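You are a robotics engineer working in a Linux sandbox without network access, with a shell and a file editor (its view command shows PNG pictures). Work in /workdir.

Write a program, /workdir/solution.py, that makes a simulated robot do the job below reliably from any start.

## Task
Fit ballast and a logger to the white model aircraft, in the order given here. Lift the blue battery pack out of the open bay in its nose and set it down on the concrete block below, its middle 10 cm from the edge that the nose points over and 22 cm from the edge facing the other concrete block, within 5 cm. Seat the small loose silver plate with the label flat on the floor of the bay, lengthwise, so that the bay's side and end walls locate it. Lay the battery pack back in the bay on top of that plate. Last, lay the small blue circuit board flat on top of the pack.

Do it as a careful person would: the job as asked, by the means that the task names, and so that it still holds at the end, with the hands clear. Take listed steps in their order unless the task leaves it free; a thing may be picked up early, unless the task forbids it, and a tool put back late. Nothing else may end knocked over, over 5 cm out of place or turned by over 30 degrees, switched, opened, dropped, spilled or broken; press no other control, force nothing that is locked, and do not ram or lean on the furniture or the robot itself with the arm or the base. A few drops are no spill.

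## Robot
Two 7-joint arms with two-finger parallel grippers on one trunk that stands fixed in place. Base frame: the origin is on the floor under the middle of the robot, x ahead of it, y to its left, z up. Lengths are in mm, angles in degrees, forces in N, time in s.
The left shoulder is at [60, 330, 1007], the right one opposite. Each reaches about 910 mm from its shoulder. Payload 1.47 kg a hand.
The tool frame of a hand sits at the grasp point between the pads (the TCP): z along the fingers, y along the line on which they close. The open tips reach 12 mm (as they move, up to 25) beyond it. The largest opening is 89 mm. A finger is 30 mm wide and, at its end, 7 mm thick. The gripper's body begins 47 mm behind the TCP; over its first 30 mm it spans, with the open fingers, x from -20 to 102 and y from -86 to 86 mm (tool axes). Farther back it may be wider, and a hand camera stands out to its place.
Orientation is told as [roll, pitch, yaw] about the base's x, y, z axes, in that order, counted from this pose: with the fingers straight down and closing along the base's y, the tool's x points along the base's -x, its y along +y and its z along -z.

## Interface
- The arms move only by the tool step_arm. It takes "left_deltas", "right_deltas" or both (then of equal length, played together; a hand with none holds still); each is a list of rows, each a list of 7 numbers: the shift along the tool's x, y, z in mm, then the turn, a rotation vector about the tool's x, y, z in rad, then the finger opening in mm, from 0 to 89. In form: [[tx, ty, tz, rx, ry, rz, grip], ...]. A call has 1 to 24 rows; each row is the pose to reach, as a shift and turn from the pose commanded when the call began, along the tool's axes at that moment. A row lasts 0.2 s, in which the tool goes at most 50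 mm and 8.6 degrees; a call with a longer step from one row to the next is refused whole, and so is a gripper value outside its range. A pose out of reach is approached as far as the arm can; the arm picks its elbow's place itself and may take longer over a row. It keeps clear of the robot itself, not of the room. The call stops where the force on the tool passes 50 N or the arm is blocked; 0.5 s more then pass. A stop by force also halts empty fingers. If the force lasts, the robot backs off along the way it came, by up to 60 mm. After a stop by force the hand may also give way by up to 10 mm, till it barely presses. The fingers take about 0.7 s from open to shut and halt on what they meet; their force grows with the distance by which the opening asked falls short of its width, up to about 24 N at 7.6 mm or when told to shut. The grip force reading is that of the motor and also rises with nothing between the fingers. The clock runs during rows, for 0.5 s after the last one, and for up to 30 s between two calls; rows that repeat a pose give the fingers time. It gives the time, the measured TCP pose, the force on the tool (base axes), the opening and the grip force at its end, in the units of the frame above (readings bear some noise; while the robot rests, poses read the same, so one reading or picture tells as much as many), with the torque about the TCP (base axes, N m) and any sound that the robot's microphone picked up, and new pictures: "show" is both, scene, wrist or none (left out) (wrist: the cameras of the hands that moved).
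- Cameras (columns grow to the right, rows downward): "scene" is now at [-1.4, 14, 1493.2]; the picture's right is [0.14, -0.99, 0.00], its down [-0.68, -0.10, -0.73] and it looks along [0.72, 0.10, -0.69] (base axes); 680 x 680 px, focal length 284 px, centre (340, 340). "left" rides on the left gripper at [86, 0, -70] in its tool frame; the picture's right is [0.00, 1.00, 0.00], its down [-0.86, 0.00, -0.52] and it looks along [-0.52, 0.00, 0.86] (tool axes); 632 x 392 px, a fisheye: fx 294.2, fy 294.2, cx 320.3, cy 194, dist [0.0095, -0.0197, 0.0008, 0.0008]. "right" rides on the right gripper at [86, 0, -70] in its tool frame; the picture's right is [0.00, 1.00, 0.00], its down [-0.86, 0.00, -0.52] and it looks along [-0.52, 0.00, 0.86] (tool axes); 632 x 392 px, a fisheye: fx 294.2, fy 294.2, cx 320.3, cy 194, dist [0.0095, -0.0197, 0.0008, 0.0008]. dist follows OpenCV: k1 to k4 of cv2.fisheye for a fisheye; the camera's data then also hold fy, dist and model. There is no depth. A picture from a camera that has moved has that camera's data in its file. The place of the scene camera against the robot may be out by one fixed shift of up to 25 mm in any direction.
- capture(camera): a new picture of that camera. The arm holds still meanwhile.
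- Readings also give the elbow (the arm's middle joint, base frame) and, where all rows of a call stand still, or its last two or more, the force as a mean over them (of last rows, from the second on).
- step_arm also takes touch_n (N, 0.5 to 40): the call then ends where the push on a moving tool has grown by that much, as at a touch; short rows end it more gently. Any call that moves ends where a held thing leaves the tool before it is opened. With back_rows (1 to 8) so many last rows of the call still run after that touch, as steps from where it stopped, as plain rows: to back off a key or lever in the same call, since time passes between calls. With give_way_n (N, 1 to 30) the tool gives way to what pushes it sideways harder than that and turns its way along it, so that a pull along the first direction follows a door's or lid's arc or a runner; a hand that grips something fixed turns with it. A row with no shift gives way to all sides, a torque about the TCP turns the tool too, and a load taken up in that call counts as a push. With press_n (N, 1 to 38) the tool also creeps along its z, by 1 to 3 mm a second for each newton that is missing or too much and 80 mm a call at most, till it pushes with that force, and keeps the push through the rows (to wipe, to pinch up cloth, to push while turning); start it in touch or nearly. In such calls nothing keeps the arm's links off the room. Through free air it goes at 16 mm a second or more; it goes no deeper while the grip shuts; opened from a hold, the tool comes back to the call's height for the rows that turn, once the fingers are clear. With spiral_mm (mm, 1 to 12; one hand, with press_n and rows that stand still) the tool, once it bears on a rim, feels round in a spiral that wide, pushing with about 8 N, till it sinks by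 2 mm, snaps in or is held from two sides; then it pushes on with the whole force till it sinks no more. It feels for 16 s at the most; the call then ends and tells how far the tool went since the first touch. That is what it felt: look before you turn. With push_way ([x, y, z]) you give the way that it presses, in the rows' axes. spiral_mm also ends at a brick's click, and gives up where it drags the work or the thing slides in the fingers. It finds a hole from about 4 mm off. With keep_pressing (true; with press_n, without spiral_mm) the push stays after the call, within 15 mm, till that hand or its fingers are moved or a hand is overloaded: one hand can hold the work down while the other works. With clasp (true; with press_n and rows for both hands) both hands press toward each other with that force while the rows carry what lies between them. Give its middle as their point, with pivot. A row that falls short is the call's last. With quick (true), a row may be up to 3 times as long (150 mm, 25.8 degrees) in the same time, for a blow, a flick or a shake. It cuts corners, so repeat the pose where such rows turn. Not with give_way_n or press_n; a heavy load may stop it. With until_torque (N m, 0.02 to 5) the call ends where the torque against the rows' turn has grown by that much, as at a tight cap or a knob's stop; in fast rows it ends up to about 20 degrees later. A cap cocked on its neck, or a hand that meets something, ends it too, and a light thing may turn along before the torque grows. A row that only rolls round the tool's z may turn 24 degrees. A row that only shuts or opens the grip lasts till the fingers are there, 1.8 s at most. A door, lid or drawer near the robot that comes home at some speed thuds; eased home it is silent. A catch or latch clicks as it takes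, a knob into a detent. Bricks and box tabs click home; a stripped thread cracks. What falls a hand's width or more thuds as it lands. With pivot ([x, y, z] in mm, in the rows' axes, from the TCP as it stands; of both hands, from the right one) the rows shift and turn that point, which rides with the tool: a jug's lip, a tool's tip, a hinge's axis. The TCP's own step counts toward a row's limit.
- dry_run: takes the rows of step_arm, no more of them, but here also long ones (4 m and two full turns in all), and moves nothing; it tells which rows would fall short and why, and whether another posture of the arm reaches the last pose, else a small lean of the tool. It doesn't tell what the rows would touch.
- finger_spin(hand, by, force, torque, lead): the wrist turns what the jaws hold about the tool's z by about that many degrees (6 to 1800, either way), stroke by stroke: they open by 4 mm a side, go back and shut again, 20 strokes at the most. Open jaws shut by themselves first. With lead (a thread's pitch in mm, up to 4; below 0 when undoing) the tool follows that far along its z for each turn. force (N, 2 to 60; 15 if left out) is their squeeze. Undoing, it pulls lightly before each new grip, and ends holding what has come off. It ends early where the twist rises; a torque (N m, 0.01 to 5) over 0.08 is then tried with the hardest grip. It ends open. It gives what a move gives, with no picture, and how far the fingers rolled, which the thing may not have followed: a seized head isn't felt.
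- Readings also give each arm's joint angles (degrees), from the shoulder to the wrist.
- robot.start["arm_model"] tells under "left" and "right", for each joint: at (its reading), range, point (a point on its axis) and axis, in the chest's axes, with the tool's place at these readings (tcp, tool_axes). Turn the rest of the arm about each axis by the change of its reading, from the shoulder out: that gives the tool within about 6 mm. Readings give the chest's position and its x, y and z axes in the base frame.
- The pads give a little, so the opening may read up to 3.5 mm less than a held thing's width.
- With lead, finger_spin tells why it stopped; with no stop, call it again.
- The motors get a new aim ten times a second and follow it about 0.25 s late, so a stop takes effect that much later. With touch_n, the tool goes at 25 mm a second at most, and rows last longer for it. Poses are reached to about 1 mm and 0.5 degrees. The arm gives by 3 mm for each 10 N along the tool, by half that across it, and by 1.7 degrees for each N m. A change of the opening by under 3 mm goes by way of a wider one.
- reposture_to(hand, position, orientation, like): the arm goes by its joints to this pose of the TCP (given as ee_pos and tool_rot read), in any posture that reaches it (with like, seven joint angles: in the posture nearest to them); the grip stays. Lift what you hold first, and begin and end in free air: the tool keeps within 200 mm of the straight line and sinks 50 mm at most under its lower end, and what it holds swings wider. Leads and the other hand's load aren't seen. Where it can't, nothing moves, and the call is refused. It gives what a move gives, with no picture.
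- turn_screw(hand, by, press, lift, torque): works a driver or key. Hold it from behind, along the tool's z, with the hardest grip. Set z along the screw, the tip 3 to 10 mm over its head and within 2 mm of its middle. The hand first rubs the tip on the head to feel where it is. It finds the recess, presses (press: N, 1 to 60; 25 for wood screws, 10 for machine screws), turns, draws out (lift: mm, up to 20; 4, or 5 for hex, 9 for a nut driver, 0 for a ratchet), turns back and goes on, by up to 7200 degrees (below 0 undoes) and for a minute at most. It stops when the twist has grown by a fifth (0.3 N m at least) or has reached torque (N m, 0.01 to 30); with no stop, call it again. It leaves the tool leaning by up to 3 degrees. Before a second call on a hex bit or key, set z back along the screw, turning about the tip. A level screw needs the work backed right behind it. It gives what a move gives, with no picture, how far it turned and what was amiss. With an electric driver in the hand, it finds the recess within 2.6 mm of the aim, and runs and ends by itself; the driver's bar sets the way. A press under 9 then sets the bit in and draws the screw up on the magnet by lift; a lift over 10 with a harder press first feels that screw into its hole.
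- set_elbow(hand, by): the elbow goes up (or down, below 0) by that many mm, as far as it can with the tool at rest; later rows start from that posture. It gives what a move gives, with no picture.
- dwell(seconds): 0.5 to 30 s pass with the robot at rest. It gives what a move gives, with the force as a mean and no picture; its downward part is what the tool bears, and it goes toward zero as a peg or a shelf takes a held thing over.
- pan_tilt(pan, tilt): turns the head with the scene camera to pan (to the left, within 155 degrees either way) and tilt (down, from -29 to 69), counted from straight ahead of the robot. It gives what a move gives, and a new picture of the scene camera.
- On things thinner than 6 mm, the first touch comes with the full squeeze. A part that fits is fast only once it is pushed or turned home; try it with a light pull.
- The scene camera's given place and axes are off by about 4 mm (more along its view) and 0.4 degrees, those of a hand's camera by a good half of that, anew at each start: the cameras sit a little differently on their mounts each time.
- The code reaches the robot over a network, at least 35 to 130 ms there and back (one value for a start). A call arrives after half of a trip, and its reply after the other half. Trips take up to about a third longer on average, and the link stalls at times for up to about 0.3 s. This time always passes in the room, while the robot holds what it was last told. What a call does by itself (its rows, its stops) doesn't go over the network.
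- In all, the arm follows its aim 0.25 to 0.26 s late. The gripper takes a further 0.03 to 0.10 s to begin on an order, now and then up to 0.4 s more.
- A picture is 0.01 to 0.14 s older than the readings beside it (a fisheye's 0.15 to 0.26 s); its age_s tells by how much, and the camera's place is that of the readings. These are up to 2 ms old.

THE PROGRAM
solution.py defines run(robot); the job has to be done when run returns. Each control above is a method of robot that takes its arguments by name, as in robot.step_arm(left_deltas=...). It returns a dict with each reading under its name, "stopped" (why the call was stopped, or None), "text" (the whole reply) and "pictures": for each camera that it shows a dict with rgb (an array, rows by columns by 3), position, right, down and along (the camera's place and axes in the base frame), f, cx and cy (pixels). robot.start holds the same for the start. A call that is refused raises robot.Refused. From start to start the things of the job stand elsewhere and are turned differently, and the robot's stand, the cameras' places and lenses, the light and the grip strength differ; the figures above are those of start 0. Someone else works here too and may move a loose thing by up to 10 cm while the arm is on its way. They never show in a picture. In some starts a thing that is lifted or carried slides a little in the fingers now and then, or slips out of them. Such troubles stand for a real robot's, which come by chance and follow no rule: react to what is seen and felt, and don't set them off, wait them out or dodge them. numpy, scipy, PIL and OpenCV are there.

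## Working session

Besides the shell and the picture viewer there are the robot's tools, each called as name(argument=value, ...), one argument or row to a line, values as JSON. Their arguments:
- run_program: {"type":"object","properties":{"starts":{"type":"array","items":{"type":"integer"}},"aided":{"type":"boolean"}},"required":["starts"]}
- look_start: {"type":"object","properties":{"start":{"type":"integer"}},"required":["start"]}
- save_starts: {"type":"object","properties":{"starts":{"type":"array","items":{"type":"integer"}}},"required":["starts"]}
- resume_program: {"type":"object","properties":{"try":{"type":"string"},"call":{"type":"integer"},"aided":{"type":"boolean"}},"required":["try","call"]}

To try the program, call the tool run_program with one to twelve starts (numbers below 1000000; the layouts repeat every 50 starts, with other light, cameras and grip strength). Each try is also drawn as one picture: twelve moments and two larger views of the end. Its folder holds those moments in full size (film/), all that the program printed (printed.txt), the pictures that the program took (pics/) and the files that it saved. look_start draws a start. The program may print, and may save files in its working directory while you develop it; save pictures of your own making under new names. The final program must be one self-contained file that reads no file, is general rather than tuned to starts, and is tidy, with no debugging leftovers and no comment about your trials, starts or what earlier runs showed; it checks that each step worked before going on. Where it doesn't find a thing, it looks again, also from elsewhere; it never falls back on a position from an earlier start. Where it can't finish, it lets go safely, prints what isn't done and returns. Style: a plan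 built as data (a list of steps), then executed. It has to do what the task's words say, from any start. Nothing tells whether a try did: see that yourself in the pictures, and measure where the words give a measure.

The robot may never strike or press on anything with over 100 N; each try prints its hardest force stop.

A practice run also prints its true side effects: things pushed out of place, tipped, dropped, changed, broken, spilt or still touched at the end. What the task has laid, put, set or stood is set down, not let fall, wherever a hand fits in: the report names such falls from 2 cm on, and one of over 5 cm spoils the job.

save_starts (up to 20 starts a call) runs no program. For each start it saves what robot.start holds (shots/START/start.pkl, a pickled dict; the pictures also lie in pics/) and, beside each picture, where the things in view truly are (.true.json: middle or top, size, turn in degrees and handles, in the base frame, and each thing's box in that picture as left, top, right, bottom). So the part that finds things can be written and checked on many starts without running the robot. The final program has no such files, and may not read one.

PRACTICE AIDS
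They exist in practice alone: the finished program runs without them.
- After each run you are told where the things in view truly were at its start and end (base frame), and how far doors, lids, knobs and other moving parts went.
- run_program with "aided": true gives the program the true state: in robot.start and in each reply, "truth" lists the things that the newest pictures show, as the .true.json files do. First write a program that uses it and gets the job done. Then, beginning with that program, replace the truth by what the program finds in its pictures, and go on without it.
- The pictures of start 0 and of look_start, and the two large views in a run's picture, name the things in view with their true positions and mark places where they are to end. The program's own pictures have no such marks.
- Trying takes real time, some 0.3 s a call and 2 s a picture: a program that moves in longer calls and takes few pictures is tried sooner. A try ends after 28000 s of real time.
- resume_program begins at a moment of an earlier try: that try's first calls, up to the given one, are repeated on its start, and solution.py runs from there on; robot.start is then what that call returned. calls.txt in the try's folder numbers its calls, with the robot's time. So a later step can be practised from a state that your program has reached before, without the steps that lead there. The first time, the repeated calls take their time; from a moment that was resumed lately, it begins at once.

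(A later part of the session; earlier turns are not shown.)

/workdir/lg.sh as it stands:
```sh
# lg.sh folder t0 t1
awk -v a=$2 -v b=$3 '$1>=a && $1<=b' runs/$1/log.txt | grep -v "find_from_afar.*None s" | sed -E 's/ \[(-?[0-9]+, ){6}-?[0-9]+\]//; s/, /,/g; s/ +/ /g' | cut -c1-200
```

```bash
cd /workdir && ls && cat build.sh && wc -l src/*.py && sh lg.sh 023_start153 60 125 | grep -v " \. " | head -70
```

```text
base.py
build.sh
cam.py
cl.py
clean.py
col.py
cov.py
e1.py
e2.py
e3.py
e4.py
e5.py
e6.py
e7.py
ev.py
ev1.py
ev2.py
ev3.py
ev4.py
ev5.py
fe.py
flatv.py
h1.py
h2.py
hold.py
kin.py
lg.sh
m_.py
marg.py
mk.sh
mk2.sh
mock.py
mont.py
p1.py
pics
r1.py
rs.py
runs
sh2.py
shots
slips.sh
solution.py
src
src_v1
src_v2
src_v3
start0
t1.py
t2.py
t3.py
t4.py
t5.py
t6.py
t7.py
tt.py
v
vw.py
cat src/[a-e]_*.py > clean.py
if [ "$1" = clean ]; then cp clean.py solution.py; else cat clean.py src/z_debug.py $1 > solution.py; fi
python3 -c "import solution"
   97 src/a_geometry.py
  125 src/b_models.py
  190 src/c_vision.py
  176 src/d_arm.py
  611 src/e_job.py
   66 src/z_debug.py
 1265 total
 60.3 find locate15 v 9 battery pack [581.2,33.8,558.3,1.5,-0.6,131.0] s 0.81 m 1.0
 60.3 find locate15 v 9 circuit board [509.9,-119.3,552.3,1.9,0.7,80.7] s 0.86 m 1.0
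 60.3 find locate15 v 9 plate [463.3,-38.9,548.1,2.0,3.9,-160.6] s 0.92 m 0.82
 60.3 Grip(turn=270,lean=0,shift=0,width=60,gap=7,tips=0.0,over=2) ['ACROSS_PACK']
 65.2 find hover15 v 10 plate [463.8,-38.8,550.1,-0.2,0.6,-160.3] s 0.93 m 1.0
 69.6 feel pick_up [463.8,-38.8,568.2,-180.0,0.0,-70.3] err -0.8 xy [0.1,0.1]
 77.6 find check_hold v 11 plate [580.3,33.9,592.6,-0.2,-0.1,-138.9] s 0.89 m 0.97
 81.5 feel set_down [580.9,33.9,595.0,179.9,-0.3,-48.9] err -1.7 xy [-0.5,0.3]
 88.4 find locate15 v 12 battery pack [581.4,33.6,558.4,1.8,-0.8,131.1] s 0.72 m 0.65
 88.4 find locate15 v 12 circuit board [510.0,-119.4,552.1,1.3,1.4,80.6] s 0.87 m 1.0
 88.4 find locate15 v 12 plate [580.9,33.9,572.3,-0.3,-0.1,-138.8] s 0.97 m 0.93
 88.4 Grip(turn=270,lean=0,shift=0,width=60,gap=7,tips=-8.0,over=2) ['BAY_FLOOR']
 93.2 find hover15 v 13 plate [580.3,34.2,572.2,-0.1,0.5,-138.9] s 0.91 m 1.0
 97.7 feel pick_up [580.3,34.2,581.4,180.0,0.0,-48.9] err None xy [0.5,1.1]
 109.2 find check_hold v 14 plate [595.8,72.8,1042.5,1.0,-10.0,-33.9] s 0.88 m 0.9
 114.1 feel set_down [594.8,76.9,1030.7,170.0,1.1,55.3] err None xy [-3.0,-1.2]
 114.1 ## Setback: the plate did not come to rest at the right height
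 123.0 find check_hold v 15 plate [498.6,-42.9,593.0,0.3,0.2,161.1] s 0.91 m 1.0
```

```bash
cd /workdir && cat src/e_job.py
```

```text
# ---------------------------------------------------------------- places and grips

BAY, BLOCK = "bay", "block"


@dataclass(frozen=True, eq=False)
class Place:
    ground: object          # what it lies on: the bay, the block or the pack
    middle: np.ndarray      # the pose there that a thing should have
    play: tuple             # how far off it may end along x, y and z, in tilt and in heading
    support: tuple = (np.inf, np.inf)   # length and width of the face that bears it
    around: float = 0       # how much higher the surroundings of that face are
    dip: float = 0          # how far the thing is tilted to the nose as it is let go
    via: object = None      # a place where a thing from the block is first taken in a better grip


PARKING = Place(BLOCK, pose(-100, -220), (33, 33, 8, 10, 180))
HANDY_SPOT = Place(BLOCK, pose(-110, -110), (60, 60, 12, 10, 180))
# On the ground only the very tips get hold of the plate. Across the pack the pads reach round its ends.
ACROSS_PACK = Place(PACK, pose(z=PACK_SIZE[2], yaw=90), (12, 20, 6, 10, 8), PACK_SIZE[:2], -PACK_SIZE[2])
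# The bay has room for the plate and one finger, so that end goes in first.
BAY_FLOOR = Place(BAY, pose(), (10, 3.5, 4, 5, 8), BAY_SIZE[:2], BAY_SIZE[2], dip=10, via=ACROSS_PACK)
ON_PLATE = Place(BAY, pose(z=PLATE_SIZE[2]), (4.5, 3.5, 2.4, 7.5, 8), BAY_SIZE[:2], BAY_SIZE[2] - PLATE_SIZE[2])
ON_PACK = Place(PACK, pose(1.5, 0, PACK_SIZE[2]), (8, 5, 6, 5, 8), PACK_SIZE[:2], -PACK_SIZE[2])


@dataclass(frozen=True)
class Grip:
    turn: float             # of the hand against the thing: 0 or 180 across it, 90 or 270 along it
    lean: float
    shift: float            # along the pads, off the thing's middle
    width: float
    gap: float              # between each open finger and the thing
    tips: float = 0         # height of the tips' lowest corner over the thing's underside
    over: float = 2         # how much higher the tips may come down on something else

    @property
    def opening(self):
        return self.width + 2 * self.gap

    @property
    def across(self):
        return self.turn % 180 == 0

    @property
    def frees_an_end(self):
        return self.across and self.shift < 0 and self.lean <= 10

    @property
    def tool(self):
        """The tool's pose in the thing's frame."""
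        low_corner = 15 * np.sin(np.radians(self.lean))
        return (pose(yaw=self.turn) @ pose(self.shift, 0, self.tips + low_corner, pitch=self.lean)
                @ FINGERS_DOWN @ pose(z=-tip_length(self.width)))

    def room(self, points):
        """How near points in the thing's frame come to the space that the fingers sweep."""
        local = apply(inv(pose(yaw=self.turn) @ pose(self.shift)), points[points[:, 2] > self.tips + self.over])
        x, y, z = local.T
        sweep = self.gap + np.where(z > self.tips + self.over + 5, FINGER_THICKNESS, TIP_THICKNESS)
        beside = np.abs(np.abs(y) - (self.width + sweep) / 2) - sweep / 2
        return norm(np.maximum([np.abs(x) - FINGER_WIDTH / 2, beside], 0), axis=0).min(initial=99)


def levelled(frame):
    return pose(*frame[:3, 3], yaw=heading(frame))


def box_of(shape, frame, margin):
    length, width, height = shape.size
    x, y = length / 2 + margin, width / 2 + margin
    return apply(frame, corners((-x, x), (-y, y), (0, height)))


def footprint(shape, height=0):
    return corners(*(np.linspace(-0.5, 0.5, 15) * size for size in shape.size[:2]), [height])


def finger_tips(opening):
    pad, back = opening / 2, opening / 2 + TIP_THICKNESS
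    return corners((-15, 15), (-back, -pad - 3, -pad, pad, pad + 3, back), [tip_length(opening)])


# ---------------------------------------------------------------- the job

ATTEMPTS = 10
CRUISE = 65                 # least height of the TCP over block or bay on level moves
LEEWAY = 12                 # what a plan keeps from obstacles (mm) and from the joints' limits (degrees)
LEAST_LEEWAY = 4            # what must be left of that when the move is made
GRID = (250, 2)             # half size in cells and cell size of the map of the block's top
CLUTTER_HEIGHT = 12         # taken for whatever else lies there
BERTH = 50                  # what the middle of a load should keep from that, and from the block's edges
FUMBLES = ((0, 0), (0, 1.5), (0, -1.5), (-2.5, 0), (2.5, 0), (-1, 3), (-1, -3))     # offsets tried at a place

RIGHT_REST = pose(280, -420, 1280) @ FINGERS_DOWN
LOOKOUTS = [pose(x, y, 1200, pitch=30, yaw=150) @ FINGERS_DOWN
            for x, y in ((520, 80), (480, -60), (540, 220), (400, 80))]
VIEWPOINTS = {              # x, y, height and lean
    BAY: ((25, 0, 75, 15), (45, 25, 95, 15)),
    BLOCK: ((45, 180, 190, 25), (15, 230, 110, 10), (55, 90, 80, 25), (-15, 200, 90, 35), (85, 180, 300, 35)),
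}
HANDOVER = (*SHAFT, 140, 35, 130)
ELBOW_INWARD = (100, 60, -128, 97, 72, 96, -42)


class Job:
    def __init__(self, robot):
        self.arm, self.helper = Arm(robot, "left"), Arm(robot, "right")
        self.seen = {}          # bay, block or thing: where it was last seen or put
        self.shape = {thing: shapes[0] for thing, shapes in SHAPES.items()}
        self.failed_grips = []
        self.held = self.grip = self.in_hand = self.bound_for = self.let_go_at = None
        self.clutter = np.zeros((2 * GRID[0] + 1,) * 2, bool)

    @property
    def bay(self):
        return self.seen[BAY]

    @property
    def block(self):
        return self.seen[BLOCK]

    def level_of(self, frame):
        return BAY if frame[2, 3] > self.bay[2, 3] - 40 else BLOCK

    def height_of(self, frame):
        return frame[2, 3] - self.seen[self.level_of(frame)][2, 3]

    def correct_level(self, level, error):
        """A touch tells heights better than the camera: shift all that is known on that level."""
        self.seen = {name: raised(frame, error * (self.level_of(frame) == level)) for name, frame in self.seen.items()}

    # ---- getting about

    def swing(self, tool):
        """How far the hand is turned from its usual heading, with the camera toward the tail."""
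        return wrap(heading(tool @ FINGERS_DOWN) - heading(self.bay))

    def cruising(self, tool):
        return raised(tool, max(0, CRUISE - self.height_of(tool)))

    def post(self, level, x, y, height, lean=25, swing=0):
        """A pose of the tool at x, y of the bay's frame and at a height over a level, leaning to the nose."""
        z = (self.seen[level] - self.bay)[2, 3] + height
        return self.bay @ pose(x, y, z, pitch=lean) @ pose(yaw=swing) @ FINGERS_DOWN

    def route(self, start, target):
        """Stops that lead to the target: level moves at cruising height, and the shaft between."""
        ends = [self.cruising(start), self.cruising(target)]
        if self.level_of(start) != self.level_of(target):
            ends[1:1] = [self.post(self.level_of(end), *SHAFT, self.height_of(end), swing=self.swing(end) / 2)
                         for end in ends]
        elif self.level_of(start) == BLOCK:
            low, high = sorted(ends, key=self.height_of)
            ends[1:1] = [raised(high, (low - high)[2, 3])]
        return ends + [target]

    def leeway(self, joints):
        centres, radii = self.arm.spheres(joints)
        gaps = [(box_distance(apply(inv(self.bay @ frame), centres), half) - radii).min()
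                for frame, half in OBSTACLES.values()]
        return min(self.arm.joint_room(joints), *gaps)

    def can_visit(self, *targets, leeway=LEEWAY):
        """Whether the arm gets to these poses in turn and keeps off the obstacles all the way."""
        if any(abs(self.swing(target) - 15) > 140 for target in targets):
            return False
        stops = [stop for leg in zip((self.arm.aim, *targets), targets) for stop in self.route(*leg)]
        least = min(leeway, self.leeway(self.arm.joints) - 4)
        return all(joints is not None and self.leeway(joints) > least for joints in self.arm.postures(stops))

    def rise(self):
        if self.height_of(self.arm.aim) < CRUISE - 5:
            self.arm.move(self.cruising(self.arm.aim), step=12)

    def travel(self, target, opening=None):
        self.rise()
        if not self.can_visit(target, leeway=LEAST_LEEWAY):
            raise Setback("there is no clear way for the arm")
        # Each stop is given twice, so that the arm cuts no corner.
        self.arm.move(*np.repeat(self.route(self.arm.aim, target)[1:-1], 2, axis=0), opening=opening)

    def carry(self, target):
        """Travel with a load. On the block it goes round what is not part of the job, and not over it."""
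        shaft = self.post(BLOCK, *SHAFT, CRUISE)
        start, end = (self.cruising(tool) if self.level_of(tool) == BLOCK else shaft
                      for tool in (self.arm.aim, target))
        halfway = advance(start, *np.divide(difference(start, end), 2))
        clutter = self.clutter_points()

        def risk(stop):
            path = np.array(waypoints([start, stop, end], 10, 360))[:, :3, 3]
            gaps = norm(path[:, None, :2] - clutter[:, :2], axis=2).min(axis=1, initial=BERTH)
            gaps = np.minimum(gaps, -apply(inv(self.block), path)[:, :2].max(axis=1))
            return (BERTH - gaps).sum() + norm(stop - halfway) / 2

        for stop in sorted((pose(x, y) @ halfway for x, y in product(range(-60, 61, 20), repeat=2)), key=risk):
            if norm(stop - halfway) < 25:
                break
            if self.can_visit(stop, target, leeway=2 * LEAST_LEEWAY):
                self.travel(stop)
                break
        self.travel(target)

    # ---- looking

    def views(self, level):
        """Views of the bay or of the block's top, from one place after another."""
        self.rise()
        for post in (self.post(level, *numbers) for numbers in VIEWPOINTS[level]):
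            if self.can_visit(post):
                self.travel(post, WIDE_OPEN)
                self.arm.lower_elbow(ELBOW_INWARD)
                yield self.arm.look()

    def note_clutter(self, view):
        """Mark on the map what has a colour and is none of the things of the job."""
        boxes = [box_of(self.shape[thing], frame, 3) for thing, frame in self.seen.items()
                 if thing in (PACK, BOARD) and self.level_of(frame) == BLOCK]
        maps = view.flat(self.block, *GRID)
        unknown = View(view.picture, view.camera, boxes).flat(self.block, *GRID)["sight"] == 1
        self.clutter = np.where(maps["sight"] == 1, (np.abs(maps["blue"]) > 0.18) & unknown, self.clutter)

    def others(self, thing):
        return [other for other in SHAPES if other != thing and other in self.seen]

    def top_of(self, thing):
        shape = self.shape[thing]
        return apply(self.seen[thing], footprint(shape, shape.size[2]))

    def clutter_points(self):
        rows, columns = (np.array(np.nonzero(self.clutter)) - GRID[0]) * GRID[1]
        return apply(self.block, np.c_[columns, rows, np.full(len(rows), CLUTTER_HEIGHT)])

    def clutter_near(self, frame, thing):
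        """Points on the tops of all other things within a hand's reach of the frame."""
        points = np.vstack([self.clutter_points(), *map(self.top_of, self.others(thing))])
        return points[norm(points - frame[:3, 3], axis=1) < 140]

    def resting(self, thing, frame):
        """The frame set on the ground or on what lies under its middle, whichever suits its height."""
        points = self.clutter_near(frame, thing)
        beneath = norm(points[:, :2] - frame[:2, 3], axis=1) < 5
        heights = np.r_[self.seen[self.level_of(frame)][2, 3], points[beneath, 2]]
        lowest = apply(frame, footprint(self.shape[thing]))[:, 2].min()
        return raised(frame, min(heights - lowest, key=abs))

    def spot(self, view, thing, level):
        """Look for the thing in a view of a level, first where it was last. Returns whether it is seen."""
        guesses = [(self.bay @ pose(z=BAY_SIZE[2]), 70, ANYHOW) if level == BAY
                   else (self.block @ pose(-130, -160), 230, ANYHOW)]
        if thing in self.seen and self.level_of(self.seen[thing]) == level:
            guesses.insert(0, (self.seen[thing], 15, ANYHOW if thing is PACK or level == BLOCK else LYING))
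        # The empty bay looks much like the plate's blank side.
        shapes = SHAPES[thing][:1] if (thing, level) == (PLATE, BAY) else SHAPES[thing]
        for guess, radius, freedom in guesses:
            if sighting := recognise(view, shapes, guess, radius, freedom):
                self.shape[thing], frame = sighting
                frame = levelled(frame) if tilt(frame) < 5 else frame
                self.seen[thing] = frame if (thing, level) == (PACK, BAY) else self.resting(thing, frame)
                if level == BLOCK:
                    self.note_clutter(view)
                return True
        return False

    def locate(self, thing):
        """Look for the thing, first on the level where it was last and then on the other."""
        last = self.level_of(self.seen[thing])
        for level in sorted({BAY, BLOCK} & set(self.seen), key=lambda each: each != last):
            for view in self.views(level):
                for other in self.others(thing):
                    if level == BLOCK == self.level_of(self.seen[other]):
                        self.spot(view, other, BLOCK)
                if self.spot(view, thing, level):
                    return self.seen[thing]
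        raise GiveUp(f"the {thing} is nowhere in sight")

    def lies_at(self, thing, place):
        """Look whether the thing lies at the place, flat and right side up."""
        frame = self.locate(thing)
        local = inv(levelled(self.seen[place.ground]) @ place.middle) @ frame
        errors = np.abs([*local[:3, 3], tilt(local), wrap(heading(local), 180)])
        return (errors < place.play).all() and not self.shape[thing].rolls

    # ---- where to let go

    def free_spots(self, thing, grip, place):
        """Poses on the block, near the middle of the place, with room for the thing and the hand."""
        middle, size = self.block @ place.middle, self.shape[thing].size
        points = self.clutter_near(middle, thing)
        offsets = np.linspace(-0.75, 0.75, 7) * place.play[0]
        ranked = []
        for x, y, swing in product(offsets, offsets, range(-90, 106, 15)):
            turn = swing - grip.turn
            goal = pose(*apply(middle, (x, y, 0)), yaw=heading(self.bay) + turn)
            local = apply(inv(goal), points)
            room = min(box_distance(local[:, :2], np.divide(size[:2], 2)).min(initial=99),
                       grip.room(local), Grip(0, 0, 0, size[1], 7).room(local))
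            if room > 4:
                ranked.append((np.hypot(x, y) + 2 * max(0, 18 - room) + abs(wrap(turn, 180)) / 6, goal))
        return [goal for _, goal in sorted(ranked, key=lambda entry: entry[0])]

    def release_pose(self, thing, grip, in_hand, place, *via):
        """A reachable pose of the tool in which the thing or a finger just rests on the place, or None."""
< truncated lines 306-307 >
...   if place.ground == BLOCK:
            tools = [goal @ inv(in_hand) for goal in self.free_spots(thing, grip, place)]
        else:
            make_room = -TIP_THICKNESS / 2 if place.dip and not grip.across else 0
            goal = levelled(ground) @ place.middle @ pose(make_room, pitch=place.dip)
            tools = sorted((goal @ pose(yaw=yaw) @ inv(in_hand) for yaw in (0, 180)),
                           key=lambda tool: abs(self.swing(tool) - 15))
        lowest = np.vstack([apply(in_hand, footprint(self.shape[thing])), finger_tips(grip.width)])
        for tool in tools:
            local = apply(inv(levelled(ground)) @ tool, lowest)
            beside = (2 * np.abs(local[:, :2]) > place.support).any(axis=1)
            tool = raised(tool, (place.middle[2, 3] + place.around * beside - local[:, 2]).max())
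            if self.can_visit(*via, tool, leeway=LEEWAY if via or place.ground == BLOCK else LEAST_LEEWAY):
                return tool
        return None

    # ---- picking up

    def ground_under(self, frame):
        """How far above a thing's underside the finger tips meet the block or the walls of the bay."""
        return BAY_SIZE[2] * (self.level_of(frame) == BAY) - self.height_of(frame)

    def grips(self, thing):
        """The grips that have room for the fingers, the plainest first."""
        frame, shape = levelled(self.seen[thing]), self.shape[thing]
        points = apply(inv(frame), self.clutter_near(frame, thing))
        deep = max(shape.tips, self.ground_under(frame))
        gaps = (3,) if self.level_of(frame) == BAY else (7, 5, 3, 2)

        def off_middle(grip):
            # Leaning fingers reach a thin thing on the ground with their low corner only.
            return abs(grip.shift + (grip.tips > shape.tips + 3) * min(0.7 * grip.lean, 12))

        grips = []
        for turn, shift in product((0, 180, 90, 270), (0, -7, 7, -14, 14, -22, 22)):
            width, length = shape.size[1::-1] if turn % 180 == 0 else shape.size[:2]
            options = [Grip(turn, 0, shift, width, gap, tips, over)
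                       for tips, over in ((deep, 2), (max(deep, 0), 10)) for gap in gaps]
            roomy = [grip for grip in options if grip.room(points) > 2]
            leaning = [replace(grip, lean=lean) for grip in roomy[:1] for lean in (0, 5, 10, 15, 20, 30, 40)]
            grips += [grip for grip in leaning if off_middle(grip) < length / 2]

        def cost(grip):
            failures = sum(1 + (failed.shift == grip.shift)
                           for failed in self.failed_grips[1:] if failed.across == grip.across)
            return (grip.lean + 2 * off_middle(grip) + (7 - grip.gap) ** 2 + grip.width / 3 + 15 * grip.over
                    + abs(self.swing(frame @ grip.tool) - 15) / 20 + 25 * failures
                    + 60 * bool(shape.rolls and not grip.frees_an_end))

        return sorted(grips, key=cost)

    def choose_grip(self, thing, place):
        """A grip, and the place to which it brings the thing: the one asked for, or one on the way."""
        frame, shape, grips = levelled(self.seen[thing]), self.shape[thing], self.grips(thing)
        regrip = self.level_of(frame) == BLOCK and any(grip.across or grip.tips > shape.tips for grip in grips[:1])
        stops = [HANDY_SPOT] if shape.rolls else [regrip and place.via, place, HANDY_SPOT]
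        for stop, grip in product(filter(None, stops), grips):
            tool = frame @ grip.tool
            if self.can_visit(tool) and self.release_pose(thing, grip, inv(grip.tool), stop, tool) is not None:
                return grip, stop
        raise Setback(f"there is no way to grip the {thing}")

    def hover(self, thing, place):
        """Come over the thing and look at it again, until it lies as the hand expects it."""
        for _ in range(3):
            expected, shape = levelled(self.seen[thing]), self.shape[thing]
            grip, self.bound_for = self.choose_grip(thing, place)
            self.travel(self.cruising(expected @ grip.tool), grip.opening)
            if not self.spot(self.arm.look(), thing, self.level_of(expected)):
                break
            found = levelled(self.seen[thing])
            shift, turn = difference(expected, found)
            points = apply(inv(found), self.clutter_near(found, thing))
            if self.shape[thing] is shape and norm(shift) < 8 and norm(turn) < 0.15 and grip.room(points) > 0:
                return found, grip
        raise Setback(f"the {thing} is no longer where it was")

    def pick_up(self, thing, place):
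        frame, grip = self.hover(thing, place)
        arm, shape = self.arm, self.shape[thing]
        self.failed_grips.append(grip)
        # The tips come out further as the fingers close.
        stretch = (tip_length(grip.width) - tip_length(grip.opening)) * np.cos(np.radians(grip.lean))
        tool = raised(frame @ grip.tool, -stretch)
        error = arm.feel(tool, max(shape.size[2] - grip.tips, 0) + 7, 6 if grip.tips > shape.tips else 0) or 0
        if error > grip.over + 5:
            raise Setback(f"a finger came down on something beside the {thing}")
        arm.move(raised(tool, error + stretch - 0.7))
        arm.grasp(grip.width)
        if self.level_of(frame) == BLOCK and grip.over < 10 and abs(grip.tips - self.ground_under(frame)) < 0.1:
            self.correct_level(BLOCK, error)
        self.held, self.grip, self.let_go_at, self.failed_grips = thing, grip, None, []
        self.in_hand = inv(grip.tool)
        self.in_hand[[0, 2], 3] = (inv(arm.tool) @ self.seen[thing])[[0, 2], 3]

    # ---- turning over what has fallen on the wrong side

    def roll_upright(self, middle, end_on):
        """Roll the load in the other hand until its top shows. Returns its pose, or None if it never does."""
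        upright = SHAPES[self.held][0]
        expected = middle @ pose(z=-upright.size[2] / 2)
        for roll in self.shape[self.held].rolls:
            self.helper.move(end_on @ pose(yaw=roll - 90), end_on @ pose(yaw=roll))
            # A finger may hide half of the top.
            found = find(self.arm.look(), upright, expected, 15, ANYHOW, EITHER_WAY, least=1)
            if found is not None:
                return found
        return None

    def turn_over(self):
        """The other hand takes the load by its free end, rolls it right side up and gives it back."""
        arm, helper, thing = self.arm, self.helper, self.held
        (length, width, height), upright = self.shape[thing].size, SHAPES[thing][0]
        self.travel(self.post(BAY, *HANDOVER))
        self.check_hold()
        middle = arm.tool @ self.in_hand @ pose(z=height / 2, yaw=self.grip.turn)
        free_from = max((inv(middle) @ arm.tool)[0, 3], -7) + FINGER_WIDTH / 2 + 3
        if free_from > length / 2 - 8:
            raise Setback(f"the {thing} has no free end for the other hand")
        end_on = middle @ pose(free_from + tip_length(width), pitch=90) @ FINGERS_DOWN
        posture = helper.joints
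        try:
            helper.move(end_on @ pose(z=-70), opening=width + 24, wait=1)
            helper.move(end_on, step=10, wait=1)
            helper.grasp(width, slack=10)
            arm.release(16)
            arm.move(arm.aim @ pose(z=-55), step=12)
            found = self.roll_upright(middle, end_on)
            frame = middle @ pose(z=-upright.size[2] / 2) if found is None else found
            self.shape[thing], self.grip = upright, Grip(0, 0, -7, upright.size[1], 12, upright.tips)
            self.in_hand = inv(self.grip.tool)
            arm.move(frame @ self.grip.tool, step=8, wait=1)
            arm.grasp(self.grip.width, slack=10)
        finally:
            helper.release(8)
            helper.move(helper.aim @ pose(z=-90), step=15)
            helper.reposture(RIGHT_REST, posture)
        if found is None:
            raise Setback(f"the {thing} does not show its top")

    # ---- setting down

    def check_hold(self):
        """See how the thing now sits in the fingers: it may have slid or swung between the pads."""
        view = self.arm.look()
        view.channels["sight"][:] = 1
        freedom = (8, 1, 5, 0.5, 4, 1) if self.grip.across else (1, 8, 5, 4, 0.5, 1)
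        expected = self.arm.tool @ self.in_hand
        found = find(view, self.shape[self.held], expected, 25, freedom, EITHER_WAY, depths=(0, 4, 8))
        if found is not None:
            self.in_hand = inv(self.arm.tool) @ found

    def aim_at(self, place):
        tool = self.release_pose(self.held, self.grip, self.in_hand, place)
        if tool is None:
            raise Setback(f"there is no way to set the {self.held} down")
        return tool

    def set_down(self):
        """Set the load down where it is bound for. If that fails, it will be put on the block."""
        arm, thing = self.arm, self.held
        place, self.bound_for = self.bound_for, HANDY_SPOT
        self.carry(self.cruising(self.aim_at(place)))
        self.check_hold()
        tool, ground = self.aim_at(place), self.seen[place.ground]
        for offset in FUMBLES:
            error = arm.feel(pose(*ground[:2, :2] @ offset) @ tool, max(place.around, 4) + 5, place.play[2] + 4)
            if error is None or abs(error) < place.play[2]:
                break
        if error is None or abs(error) >= place.play[2]:
            raise Setback(f"the {thing} did not come to rest at the right height")
        if place is PARKING:
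            self.correct_level(BLOCK, error)
        self.seen[thing] = levelled(arm.tool @ self.in_hand)
        self.seen[thing][2, 3] = (self.seen[place.ground] @ place.middle)[2, 3]
        self.let_go_at = place
        arm.release(2)

    def press_home(self, thing):
        """Feel with the shut fingers whether the thing lies flat in the bay; if so, slide it to the middle."""
        off_middle = (inv(self.bay) @ self.seen[thing])[0, 3]
        fingers = Grip(0, 12, 0, 0, 0, self.shape[thing].size[2]).tool
        tool = self.bay @ pose(off_middle) @ fingers
        self.travel(self.cruising(tool), opening=0)
        error = self.arm.feel(tool, 14, 7)
        if error is None or error > 3:
            return False
        self.arm.move(raised(tool, error - 1), raised(self.bay @ fingers, error - 1), step=2)
        return True

    # ---- the steps of the plan

    def make_ready(self):
        self.helper.move(RIGHT_REST)
        self.arm.reposture(LOOKOUTS[0], ELBOW_INWARD)
        if np.abs(self.arm.joints - ELBOW_INWARD).max() > 25:
            raise Setback("the elbow did not swing inward")

    def find_aircraft(self):
        """The pack shows where the bay is; the nose is the end that points toward the robot."""
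        for lookout in LOOKOUTS:
            self.arm.move(lookout)
            pack = find_from_afar(self.arm.look(), PACK)
            if pack is not None:
                break
        else:
            raise GiveUp("the battery pack is nowhere in sight")
        self.seen[PACK] = self.seen[BAY] = levelled(pack) @ pose(yaw=0 if pack[:2, 0] @ pack[:2, 3] < 0 else 180)
        self.seen[BAY] = levelled(self.locate(PACK))
        self.arm.calibrate()
        self.seen[BAY] = levelled(self.locate(PACK))

    def find_block(self):
        """The size of the board in the picture tells how far below the block's top lies."""
        for x, y in ((45, 180), (85, 230), (15, 220)):
            self.travel(self.post(BAY, x, y, CRUISE))
            view = self.arm.look()
            board = find_from_afar(view, BOARD)
            if board is None:
                continue
            block = find_block(view, self.bay @ pose(45, 180, board[2, 3] - self.bay[2, 3]))
            if block is not None:
                self.seen[BLOCK], self.seen[BOARD] = block, board
                return
        raise GiveUp("the block with the circuit board is nowhere in sight")

    def survey_block(self):
        """See from near by how high the block is and what lies on it."""
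        for index, view in enumerate(self.views(BLOCK)):
            if index == 0 and (board := find_from_afar(view, BOARD)) is not None:
                self.correct_level(BLOCK, self.height_of(board))
                self.seen[BOARD] = board
            self.note_clutter(view)
            if self.spot(view, PLATE, BLOCK):
                return
        raise Setback("the plate is not seen on the block")

    def transfer(self, thing, place):
        """Bring the thing to the place; end only when it was set down there and is seen to lie there."""
        for _ in range(4):
            if not self.arm.loaded:
                if self.lies_at(thing, place) and self.let_go_at is place:
                    return
                self.pick_up(thing, place)
                if self.shape[thing].rolls and self.grip.frees_an_end:
                    self.turn_over()
                    self.bound_for = place.via or place
            self.set_down()
        raise Setback(f"the {thing} does not lie as it should")

    def seat(self, thing, place):
        self.transfer(thing, place)
        if not self.press_home(thing):
            self.pick_up(thing, place)
            raise Setback(f"the {thing} did not feel seated")
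        if not self.lies_at(thing, place):
            raise Setback(f"the {thing} did not stay in its place")

    def withdraw(self):
        self.travel(self.post(BAY, 105, 180, 150), WIDE_OPEN)

    def let_go(self):
        """After a failure: put what is held on the block and get the hand clear."""
        if self.arm.loaded:
            self.bound_for = HANDY_SPOT
            self.set_down()
        if BAY in self.seen:
            self.withdraw()


PLAN = [
    ("bring the arms into their working postures", Job.make_ready),
    ("find the aircraft's bay", Job.find_aircraft),
    ("find the concrete block", Job.find_block),
    ("see what lies on the block", Job.survey_block),
    ("set the battery pack down on the block", Job.transfer, PACK, PARKING),
    ("seat the plate on the floor of the bay", Job.seat, PLATE, BAY_FLOOR),
    ("lay the battery pack on the plate", Job.transfer, PACK, ON_PLATE),
    ("lay the circuit board on the pack", Job.transfer, BOARD, ON_PACK),
    ("get the hand clear", Job.withdraw),
]


def attempt(robot, action, *arguments):
    """Carry out a step, again after each setback. Returns whether it worked."""
    for _ in range(ATTEMPTS):
        try:
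            action(*arguments)
            return True
        except (Setback, robot.Refused) as setback:
            print("Setback:", setback)
        except GiveUp as reason:
            print("Cannot go on:", reason)
            break
    return False


def run(robot):
    job = Job(robot)
    for index, (title, action, *arguments) in enumerate(PLAN):
        if not attempt(robot, action, job, *arguments):
            attempt(robot, job.let_go)
            print("Not done:", "; ".join(step[0] for step in PLAN[index:]))
            return
        print("Done:", title)
```

```bash
cd /workdir && sh lg.sh 023_start153 85 200 | grep -v " \. " | head -60; echo ------; sh lg.sh 023_start181 85 200 | grep -v " \. " | head -60
```

```text
 88.4 find locate15 v 12 battery pack [581.4,33.6,558.4,1.8,-0.8,131.1] s 0.72 m 0.65
 88.4 find locate15 v 12 circuit board [510.0,-119.4,552.1,1.3,1.4,80.6] s 0.87 m 1.0
 88.4 find locate15 v 12 plate [580.9,33.9,572.3,-0.3,-0.1,-138.8] s 0.97 m 0.93
 88.4 Grip(turn=270,lean=0,shift=0,width=60,gap=7,tips=-8.0,over=2) ['BAY_FLOOR']
 93.2 find hover15 v 13 plate [580.3,34.2,572.2,-0.1,0.5,-138.9] s 0.91 m 1.0
 97.7 feel pick_up [580.3,34.2,581.4,180.0,0.0,-48.9] err None xy [0.5,1.1]
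 109.2 find check_hold v 14 plate [595.8,72.8,1042.5,1.0,-10.0,-33.9] s 0.88 m 0.9
 114.1 feel set_down [594.8,76.9,1030.7,170.0,1.1,55.3] err None xy [-3.0,-1.2]
 114.1 ## Setback: the plate did not come to rest at the right height
 123.0 find check_hold v 15 plate [498.6,-42.9,593.0,0.3,0.2,161.1] s 0.91 m 1.0
 127.0 feel set_down [498.4,-45.0,573.4,179.9,1.3,-109.5] err -1.3 xy [1.6,0.6]
 135.4 find locate15 v 16 battery pack [581.4,33.6,558.9,1.6,-0.7,131.1] s 0.82 m 1.0
 135.4 find locate15 v 16 circuit board [510.3,-119.3,552.2,1.0,1.0,80.7] s 0.87 m 1.0
 135.4 find locate15 v 16 plate [501.1,-41.2,547.4,1.8,-2.1,161.0] s 0.95 m 0.9
 135.4 Grip(turn=0,lean=0,shift=0,width=30,gap=7,tips=0.0,over=2) ['ACROSS_PACK']
 140.0 find hover15 v 17 plate [499.5,-41.2,548.4,0.3,-1.3,160.6] s 0.91 m 0.96
 144.2 feel pick_up [499.4,-41.2,573.5,180.0,0.0,-19.4] err 0.2 xy [-0.0,-1.7]
 152.9 ## Setback: the load slipped out of the fingers
 159.6 find locate15 v 18 battery pack None s 0.66 m 0.56 [1.22,0.43,0.42]
 159.6 find locate230 v 18 battery pack None s 0.63 m 0.56 [1.19,0.49,0.49]
 159.6 find locate15 v 18 circuit board [509.6,-119.6,551.9,1.3,1.1,80.6] s 0.87 m 1.0
 159.6 find locate15 v 18 plate None s 0.22 m None [0.22,0.93]
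 159.6 find locate230 v 18 plate [587.1,17.2,571.4,-0.3,0.2,-140.9] s 0.94 m 0.87
 159.6 Grip(turn=270,lean=0,shift=0,width=60,gap=7,tips=-8.0,over=2) ['BAY_FLOOR']
 170.2 find hover15 v 19 plate [586.8,17.5,571.8,-1.2,0.0,-141.0] s 0.92 m 0.96
 174.9 feel pick_up [586.7,17.5,581.6,180.0,0.0,-51.0] err None xy [-0.6,1.1]
 186.5 find check_hold v 20 plate [596.5,70.9,1049.4,-0.4,-9.9,-34.4] s 0.89 m 0.93
 190.8 feel set_down [593.8,73.6,1021.8,169.9,-0.3,55.7] err 1.5 xy [-1.3,0.1]
 197.7 find locate15 v 21 plate [595.3,73.7,993.7,-0.0,-0.0,-35.2] s 0.91 m 0.94
------
 86.4 find locate15 v 11 battery pack [617.1,68.2,556.4,3.2,-1.0,131.1] s 0.7 m 0.73
 86.4 find locate15 v 11 circuit board [600.5,-51.0,550.2,0.3,-0.9,-36.9] s 0.9 m 1.0
 86.4 find locate15 v 11 plate None s 0.21 m None [0.21,0.83]
 86.4 find locate230 v 11 plate [609.4,71.2,573.7,-0.2,0.3,44.3] s 0.97 m 0.87
 86.4 Grip(turn=90,lean=0,shift=0,width=60,gap=7,tips=-8.0,over=2) ['BAY_FLOOR']
 93.9 find hover15 v 12 plate [609.5,72.4,572.5,0.8,-0.4,43.9] s 0.92 m 1.0
 98.6 feel pick_up [609.5,72.4,581.7,180.0,0.0,-46.1] err None xy [0.6,0.1]
 110.4 find check_hold v 13 plate [630.9,105.6,1043.3,-0.7,10.0,145.8] s 0.86 m 0.92
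 115.6 feel set_down [629.7,111.8,1029.9,170.0,0.6,55.4] err -6.9 xy [-0.8,-0.9]
 120.3 feel set_down [628.8,110.6,1029.9,170.0,0.6,55.4] err None xy [0.4,-0.1]
 120.3 ## Setback: the plate did not come to rest at the right height
 129.0 find check_hold v 14 plate [524.9,-16.9,598.3,1.1,-0.2,101.0] s 0.85 m 0.88
 132.9 feel set_down [525.8,-16.1,571.5,179.7,-0.6,10.4] err -0.0 xy [0.4,0.1]
 139.6 find locate15 v 15 battery pack [617.1,68.3,556.3,3.1,-0.6,130.9] s 0.82 m 1.0
 139.6 find locate15 v 15 circuit board [600.7,-51.0,549.8,-0.2,-1.6,-37.0] s 0.89 m 1.0
 139.6 find locate15 v 15 plate [524.8,-16.3,548.4,4.1,-2.8,100.9] s 0.97 m 0.87
 139.6 Grip(turn=0,lean=0,shift=0,width=30,gap=7,tips=-2.6,over=2) ['ACROSS_PACK']
 144.5 find hover15 v 16 plate [524.7,-15.9,550.4,0.5,-0.3,101.0] s 0.94 m 0.99
 148.8 feel pick_up [524.7,-15.9,571.2,180.0,0.0,-79.0] err 2.6 xy [0.5,0.3]
 157.3 find check_hold v 17 plate [615.9,67.3,590.5,0.2,-0.3,41.5] s 0.9 m 1.0
 161.2 feel set_down [616.2,67.8,598.9,-179.9,-0.4,-139.4] err -2.0 xy [0.3,-0.4]
 170.1 find locate15 v 18 battery pack [617.6,68.0,556.4,2.9,-0.8,130.9] s 0.7 m 0.65
 170.1 find locate15 v 18 circuit board [600.6,-51.0,549.4,-0.8,-1.8,-37.1] s 0.9 m 1.0
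 170.1 find locate15 v 18 plate [616.1,67.0,573.3,-0.0,0.0,40.4] s 0.96 m 0.85
 170.1 Grip(turn=90,lean=0,shift=0,width=60,gap=7,tips=-8.0,over=2) ['BAY_FLOOR']
 174.5 find hover15 v 19 plate [616.1,68.3,572.1,1.1,-0.3,40.4] s 0.92 m 0.99
 179.2 feel pick_up [616.0,68.3,581.7,180.0,0.0,-49.6] err None xy [1.2,-0.9]
 190.8 find check_hold v 20 plate [629.4,108.4,1045.9,0.2,9.9,146.4] s 0.87 m 0.89
 194.9 feel set_down [629.5,110.0,1021.2,169.7,-0.1,55.2] err 2.0 xy [0.2,0.7]
```

```bash
cd /workdir && cat src/a_geometry.py src/b_models.py
```

```text
"""Fit ballast and a logger to the model aircraft.

The left arm does the work. Its elbow is swung inward, so that the forearm passes under the
nose, and it travels between bay and block through a free shaft beside the fuselage. Every
thing is located by the hand camera right before it is gripped, again in the fingers before
it is set down, and once more after it has been let go. What slips from the fingers is found
and picked up again; if it has landed wrong side up, the right hand helps to turn it over.

Lengths are in mm and angles in degrees. Poses are 4 x 4 matrices in the base frame.
A thing's frame lies in the middle of its underside, with x along its length.
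"""
from dataclasses import dataclass, replace
from itertools import product

import cv2
import numpy as np
from numpy.linalg import inv, norm
from scipy.ndimage import map_coordinates
from scipy.optimize import least_squares
from scipy.spatial.transform import Rotation


class Setback(Exception):
    """An attempt went wrong; the step may be tried again."""


class GiveUp(Exception):
    """The job cannot go on."""


# ---------------------------------------------------------------- geometry

def pose(x=0, y=0, z=0, roll=0, pitch=0, yaw=0):
    matrix = np.eye(4)
    if roll or pitch or yaw:
        matrix[:3, :3] = Rotation.from_euler("xyz", [roll, pitch, yaw], degrees=True).as_matrix()
    matrix[:3, 3] = x, y, z
    return matrix


FINGERS_DOWN = pose(pitch=180)


def apply(frame, points):
    return np.asarray(points, float) @ frame[:3, :3].T + frame[:3, 3]


def unit(vectors):
    return vectors / norm(vectors, axis=-1, keepdims=True)


def raised(frame, by):
    return pose(z=by) @ frame


def heading(frame):
    return np.degrees(np.arctan2(frame[1, 0], frame[0, 0]))


def tilt(frame):
    return np.degrees(np.arccos(np.clip(frame[2, 2], -1, 1)))


def wrap(angle, period=360):
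    return (angle + period / 2) % period - period / 2


def difference(start, end):
    """Shift and rotation vector from one pose to another, in the axes of the first."""
    step = inv(start) @ end
    return step[:3, 3], Rotation.from_matrix(step[:3, :3]).as_rotvec()


def advance(start, shift, turn):
    step = pose(*shift)
    step[:3, :3] = Rotation.from_rotvec(turn).as_matrix()
    return start @ step


def waypoints(stops, step, turn_step):
    """Poses along straight moves from the first stop through the others, at least one for each."""
    path = []
    for start, end in zip(stops, stops[1:]):
        shift, turn = difference(start, end)
        count = int(max(norm(shift) / step, np.degrees(norm(turn)) / turn_step)) + 1
        path += [advance(start, shift * part, turn * part) for part in np.arange(1, count + 1) / count]
    return path


def corners(*spans):
    return np.array(list(product(*spans)), float)


def box_distance(points, half):
    """Distance of points from a box round the origin; zero inside it."""
    return norm(np.maximum(np.abs(points) - half, 0), axis=-1)


# ---------------------------------------------------------------- what things look like

def edge(start, end, outward, channel, sign, spacing=2.5, side=0):
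    """Samples of a straight edge. Going outward, the channel rises (1), falls (-1) or either (0).

    It shows on the side toward the camera (1), on the side away from it (-1) or on either (0).
    """
    start, end = np.array(start, float), np.array(end, float)
    count = max(2, int(norm(end - start) / spacing))
    return [(point, unit(end - start), outward, channel, sign, side)
            for point in np.linspace(start, end, count)]


def outline(x0, x1, y0, y1, z, channel, sign, side=0):
    return (edge((x0, y0 + 2, z), (x0, y1 - 2, z), (-1, 0, 0), channel, sign, 1.5, side)
            + edge((x1, y0 + 2, z), (x1, y1 - 2, z), (1, 0, 0), channel, sign, 1.5, side)
            + edge((x0 + 2, y0, z), (x1 - 2, y0, z), (0, -1, 0), channel, sign, side=side)
            + edge((x0 + 2, y1, z), (x1 - 2, y1, z), (0, 1, 0), channel, sign, side=side))


def pattern(half_x, half_y, *patches):
    """A template at 1 px per mm, painted from (x0, x1, y0, y1, value) patches."""
    y, x = np.mgrid[-half_y:half_y + 1, -half_x:half_x + 1]
    image = np.zeros(x.shape, np.float32)
    for x0, x1, y0, y1, value in patches:
        image[(x >= x0) & (x <= x1) & (y >= y0) & (y <= y1)] = value
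    image = cv2.GaussianBlur(image, (0, 0), 1)
    return (image - image.mean()) / image.std()


@dataclass(frozen=True, eq=False)
class Shape:
    """A thing as it is with one of its faces up."""
    size: tuple             # length, width, height
    faces: tuple            # heights at which the camera looks for its pattern
    channel: str            # the channel in which that pattern shows
    pattern: np.ndarray
    edges: list
    tips: float             # how far above its underside the finger tips take it, if they can
    least: float = 1.3      # how well it must suit the picture to be told from other things
    rolls: tuple = ()       # one of these turns about its length brings it right side up


def plain_blue(size, bottom, rounding, **rest):
    """A shape that shows nothing but a blue box, from that height up to its top."""
    x, y, top = size[0] // 2 - rounding, size[1] // 2 - rounding, size[2]
    edges = outline(-x, x, -y, y, top - 1, "tint", -1, -1) + outline(-x, x, -y, y, bottom + 1, "tint", -1, 1)
    return Shape(size, (bottom, top), "blue", pattern(x + 6, y + 6, (-x, x, -y, y, 1)), edges, **rest)


PACK, PLATE, BOARD = "battery pack", "plate", "circuit board"
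PACK_SIZE, PLATE_SIZE, BOARD_SIZE = (70, 30, 22), (60, 30, 4), (60, 40, 9)
PLATE_LABEL = pattern(11, 4, (-10, -7, -2, 2, -0.8), (-3, 9, -2, 1, -1))
PLATE_RIM = outline(-30, 30, -15, 15, 4, "grey", 0)

SHAPES = {                  # right side up, and then as a fall may leave it
    PACK: (
        Shape(PACK_SIZE, (22.3,), "blue",
              pattern(35, 14, (-35, 35, -15, 15, 1), (-24, 29, -10, 10, 0), (-35, -27, -7, 7, -1.2)),
              outline(-24.8, 29.6, -10.75, 10.75, 22.3, "tint", 1), tips=6.5),
        plain_blue(PACK_SIZE, 0, 1, tips=6.5, least=1.5, rolls=(180,)),
        plain_blue((70, 22, 30), 0, 1, tips=10, least=1.5, rolls=(90, 270))),
    PLATE: (
        Shape(PLATE_SIZE, (4,), "grey", PLATE_LABEL, PLATE_RIM + outline(-12, 12, -4.9, 4.9, 4, "grey", 0),
              tips=-8, least=1.4),
        Shape(PLATE_SIZE, (4,), "grey", PLATE_LABEL, PLATE_RIM, tips=-8, least=1.78, rolls=(180,))),
    BOARD: (
        Shape(BOARD_SIZE, (1.6,), "blue",
              pattern(35, 25, (-30, 30, -20, 20, 1), (-8, 8, -8, 8, 0), (-30, -20, -5, 5, 0),
                      (-12, 28, -20, -14, 0), (13, 26, 1, 15, 0.6)),
              edge((-27, 20, 1.6), (27, 20, 1.6), (0, 1, 0), "tint", -1)
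              + edge((-28, -20, 1.6), (-19, -20, 1.6), (0, -1, 0), "tint", -1, 1)
              + edge((30, -9, 1.6), (30, 18, 1.6), (1, 0, 0), "tint", -1)
              + edge((-30, 9, 1.6), (-30, 18, 1.6), (-1, 0, 0), "tint", -1, 1.5)
              + edge((-30, -18, 1.6), (-30, -9, 1.6), (-1, 0, 0), "tint", -1, 1.5), tips=-4),
        plain_blue(BOARD_SIZE, 7, 0, tips=-4, least=1.8, rolls=(180,))),
}

BAY_SIZE = (77, 35, 8.7)

# What the arm has to keep off: the frame and half size of boxes, in the frame of the bay's floor
# (x toward the nose).
OBSTACLES = {
    "propeller": (pose(147, 0, -17), (10, 98, 28)),
    "fuselage": (pose(-220, 0, -15), (380, 33, 36)),
    "wing": (pose(-258, 0, 0), (123, 900, 22)),
    "shaker": (pose(-243, -61, -280, yaw=47), (130, 133, 164)),
    "blower": (pose(-343, 270, -404, yaw=13), (70, 70, 45)),
}
SHAFT = (-30, 160)          # where the hand passes the fuselage, well in over the block

WIDE_OPEN = 89
FINGER_WIDTH = 32
TIP_THICKNESS = 7.5
FINGER_THICKNESS = 14.5     # the room that a finger needs from 7 mm behind its tip on


def tip_length(opening):
    """How far the tips reach beyond the TCP; the fingers swing on links 55 mm long."""
    return np.sqrt(55 ** 2 - (opening / 2 - 9) ** 2) - 30


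def finger_edges(opening):
    """The outline of the wide open fingers as the hand camera sees it, in the tool frame."""
    edges = []
    for side in (1, -1):
        pad = side * opening / 2
        back = pad + side * 7.1
        edges += edge((16, pad + side * 2.8, 10.5), (16, pad + side * 5.6, 10.5), (0, 0, 1), "dark", -1, 0.5)
        edges += edge((10, pad, 11), (-10, pad, 11), (0, 0, 1), "dark", -1, 2)
        edges += edge((-13.6, pad, 6), (-13.6, pad, -20), (-1, 0, 0), "dark", -1, 2)
        edges += edge((16, back, 9), (16, back, 1), (0, side, 0), "dark", -1, 1.3)
    return edges


def hand_boxes(opening):
    """Corners of boxes round the parts of the hand that its camera sees, in the tool frame."""
    tip, pad = tip_length(opening), opening / 2
    boxes = [corners((-20, 40), (-60, 60), (-60, -45))]
    for side in (1, -1):
        boxes.append(corners((-16, 17), (side * pad, side * (pad + 11)), (tip - 45, tip)))
        boxes.append(corners((-16, 20), (side * (pad + 3), side * (pad + 45)), (-60, tip - 32)))
    return boxes
```

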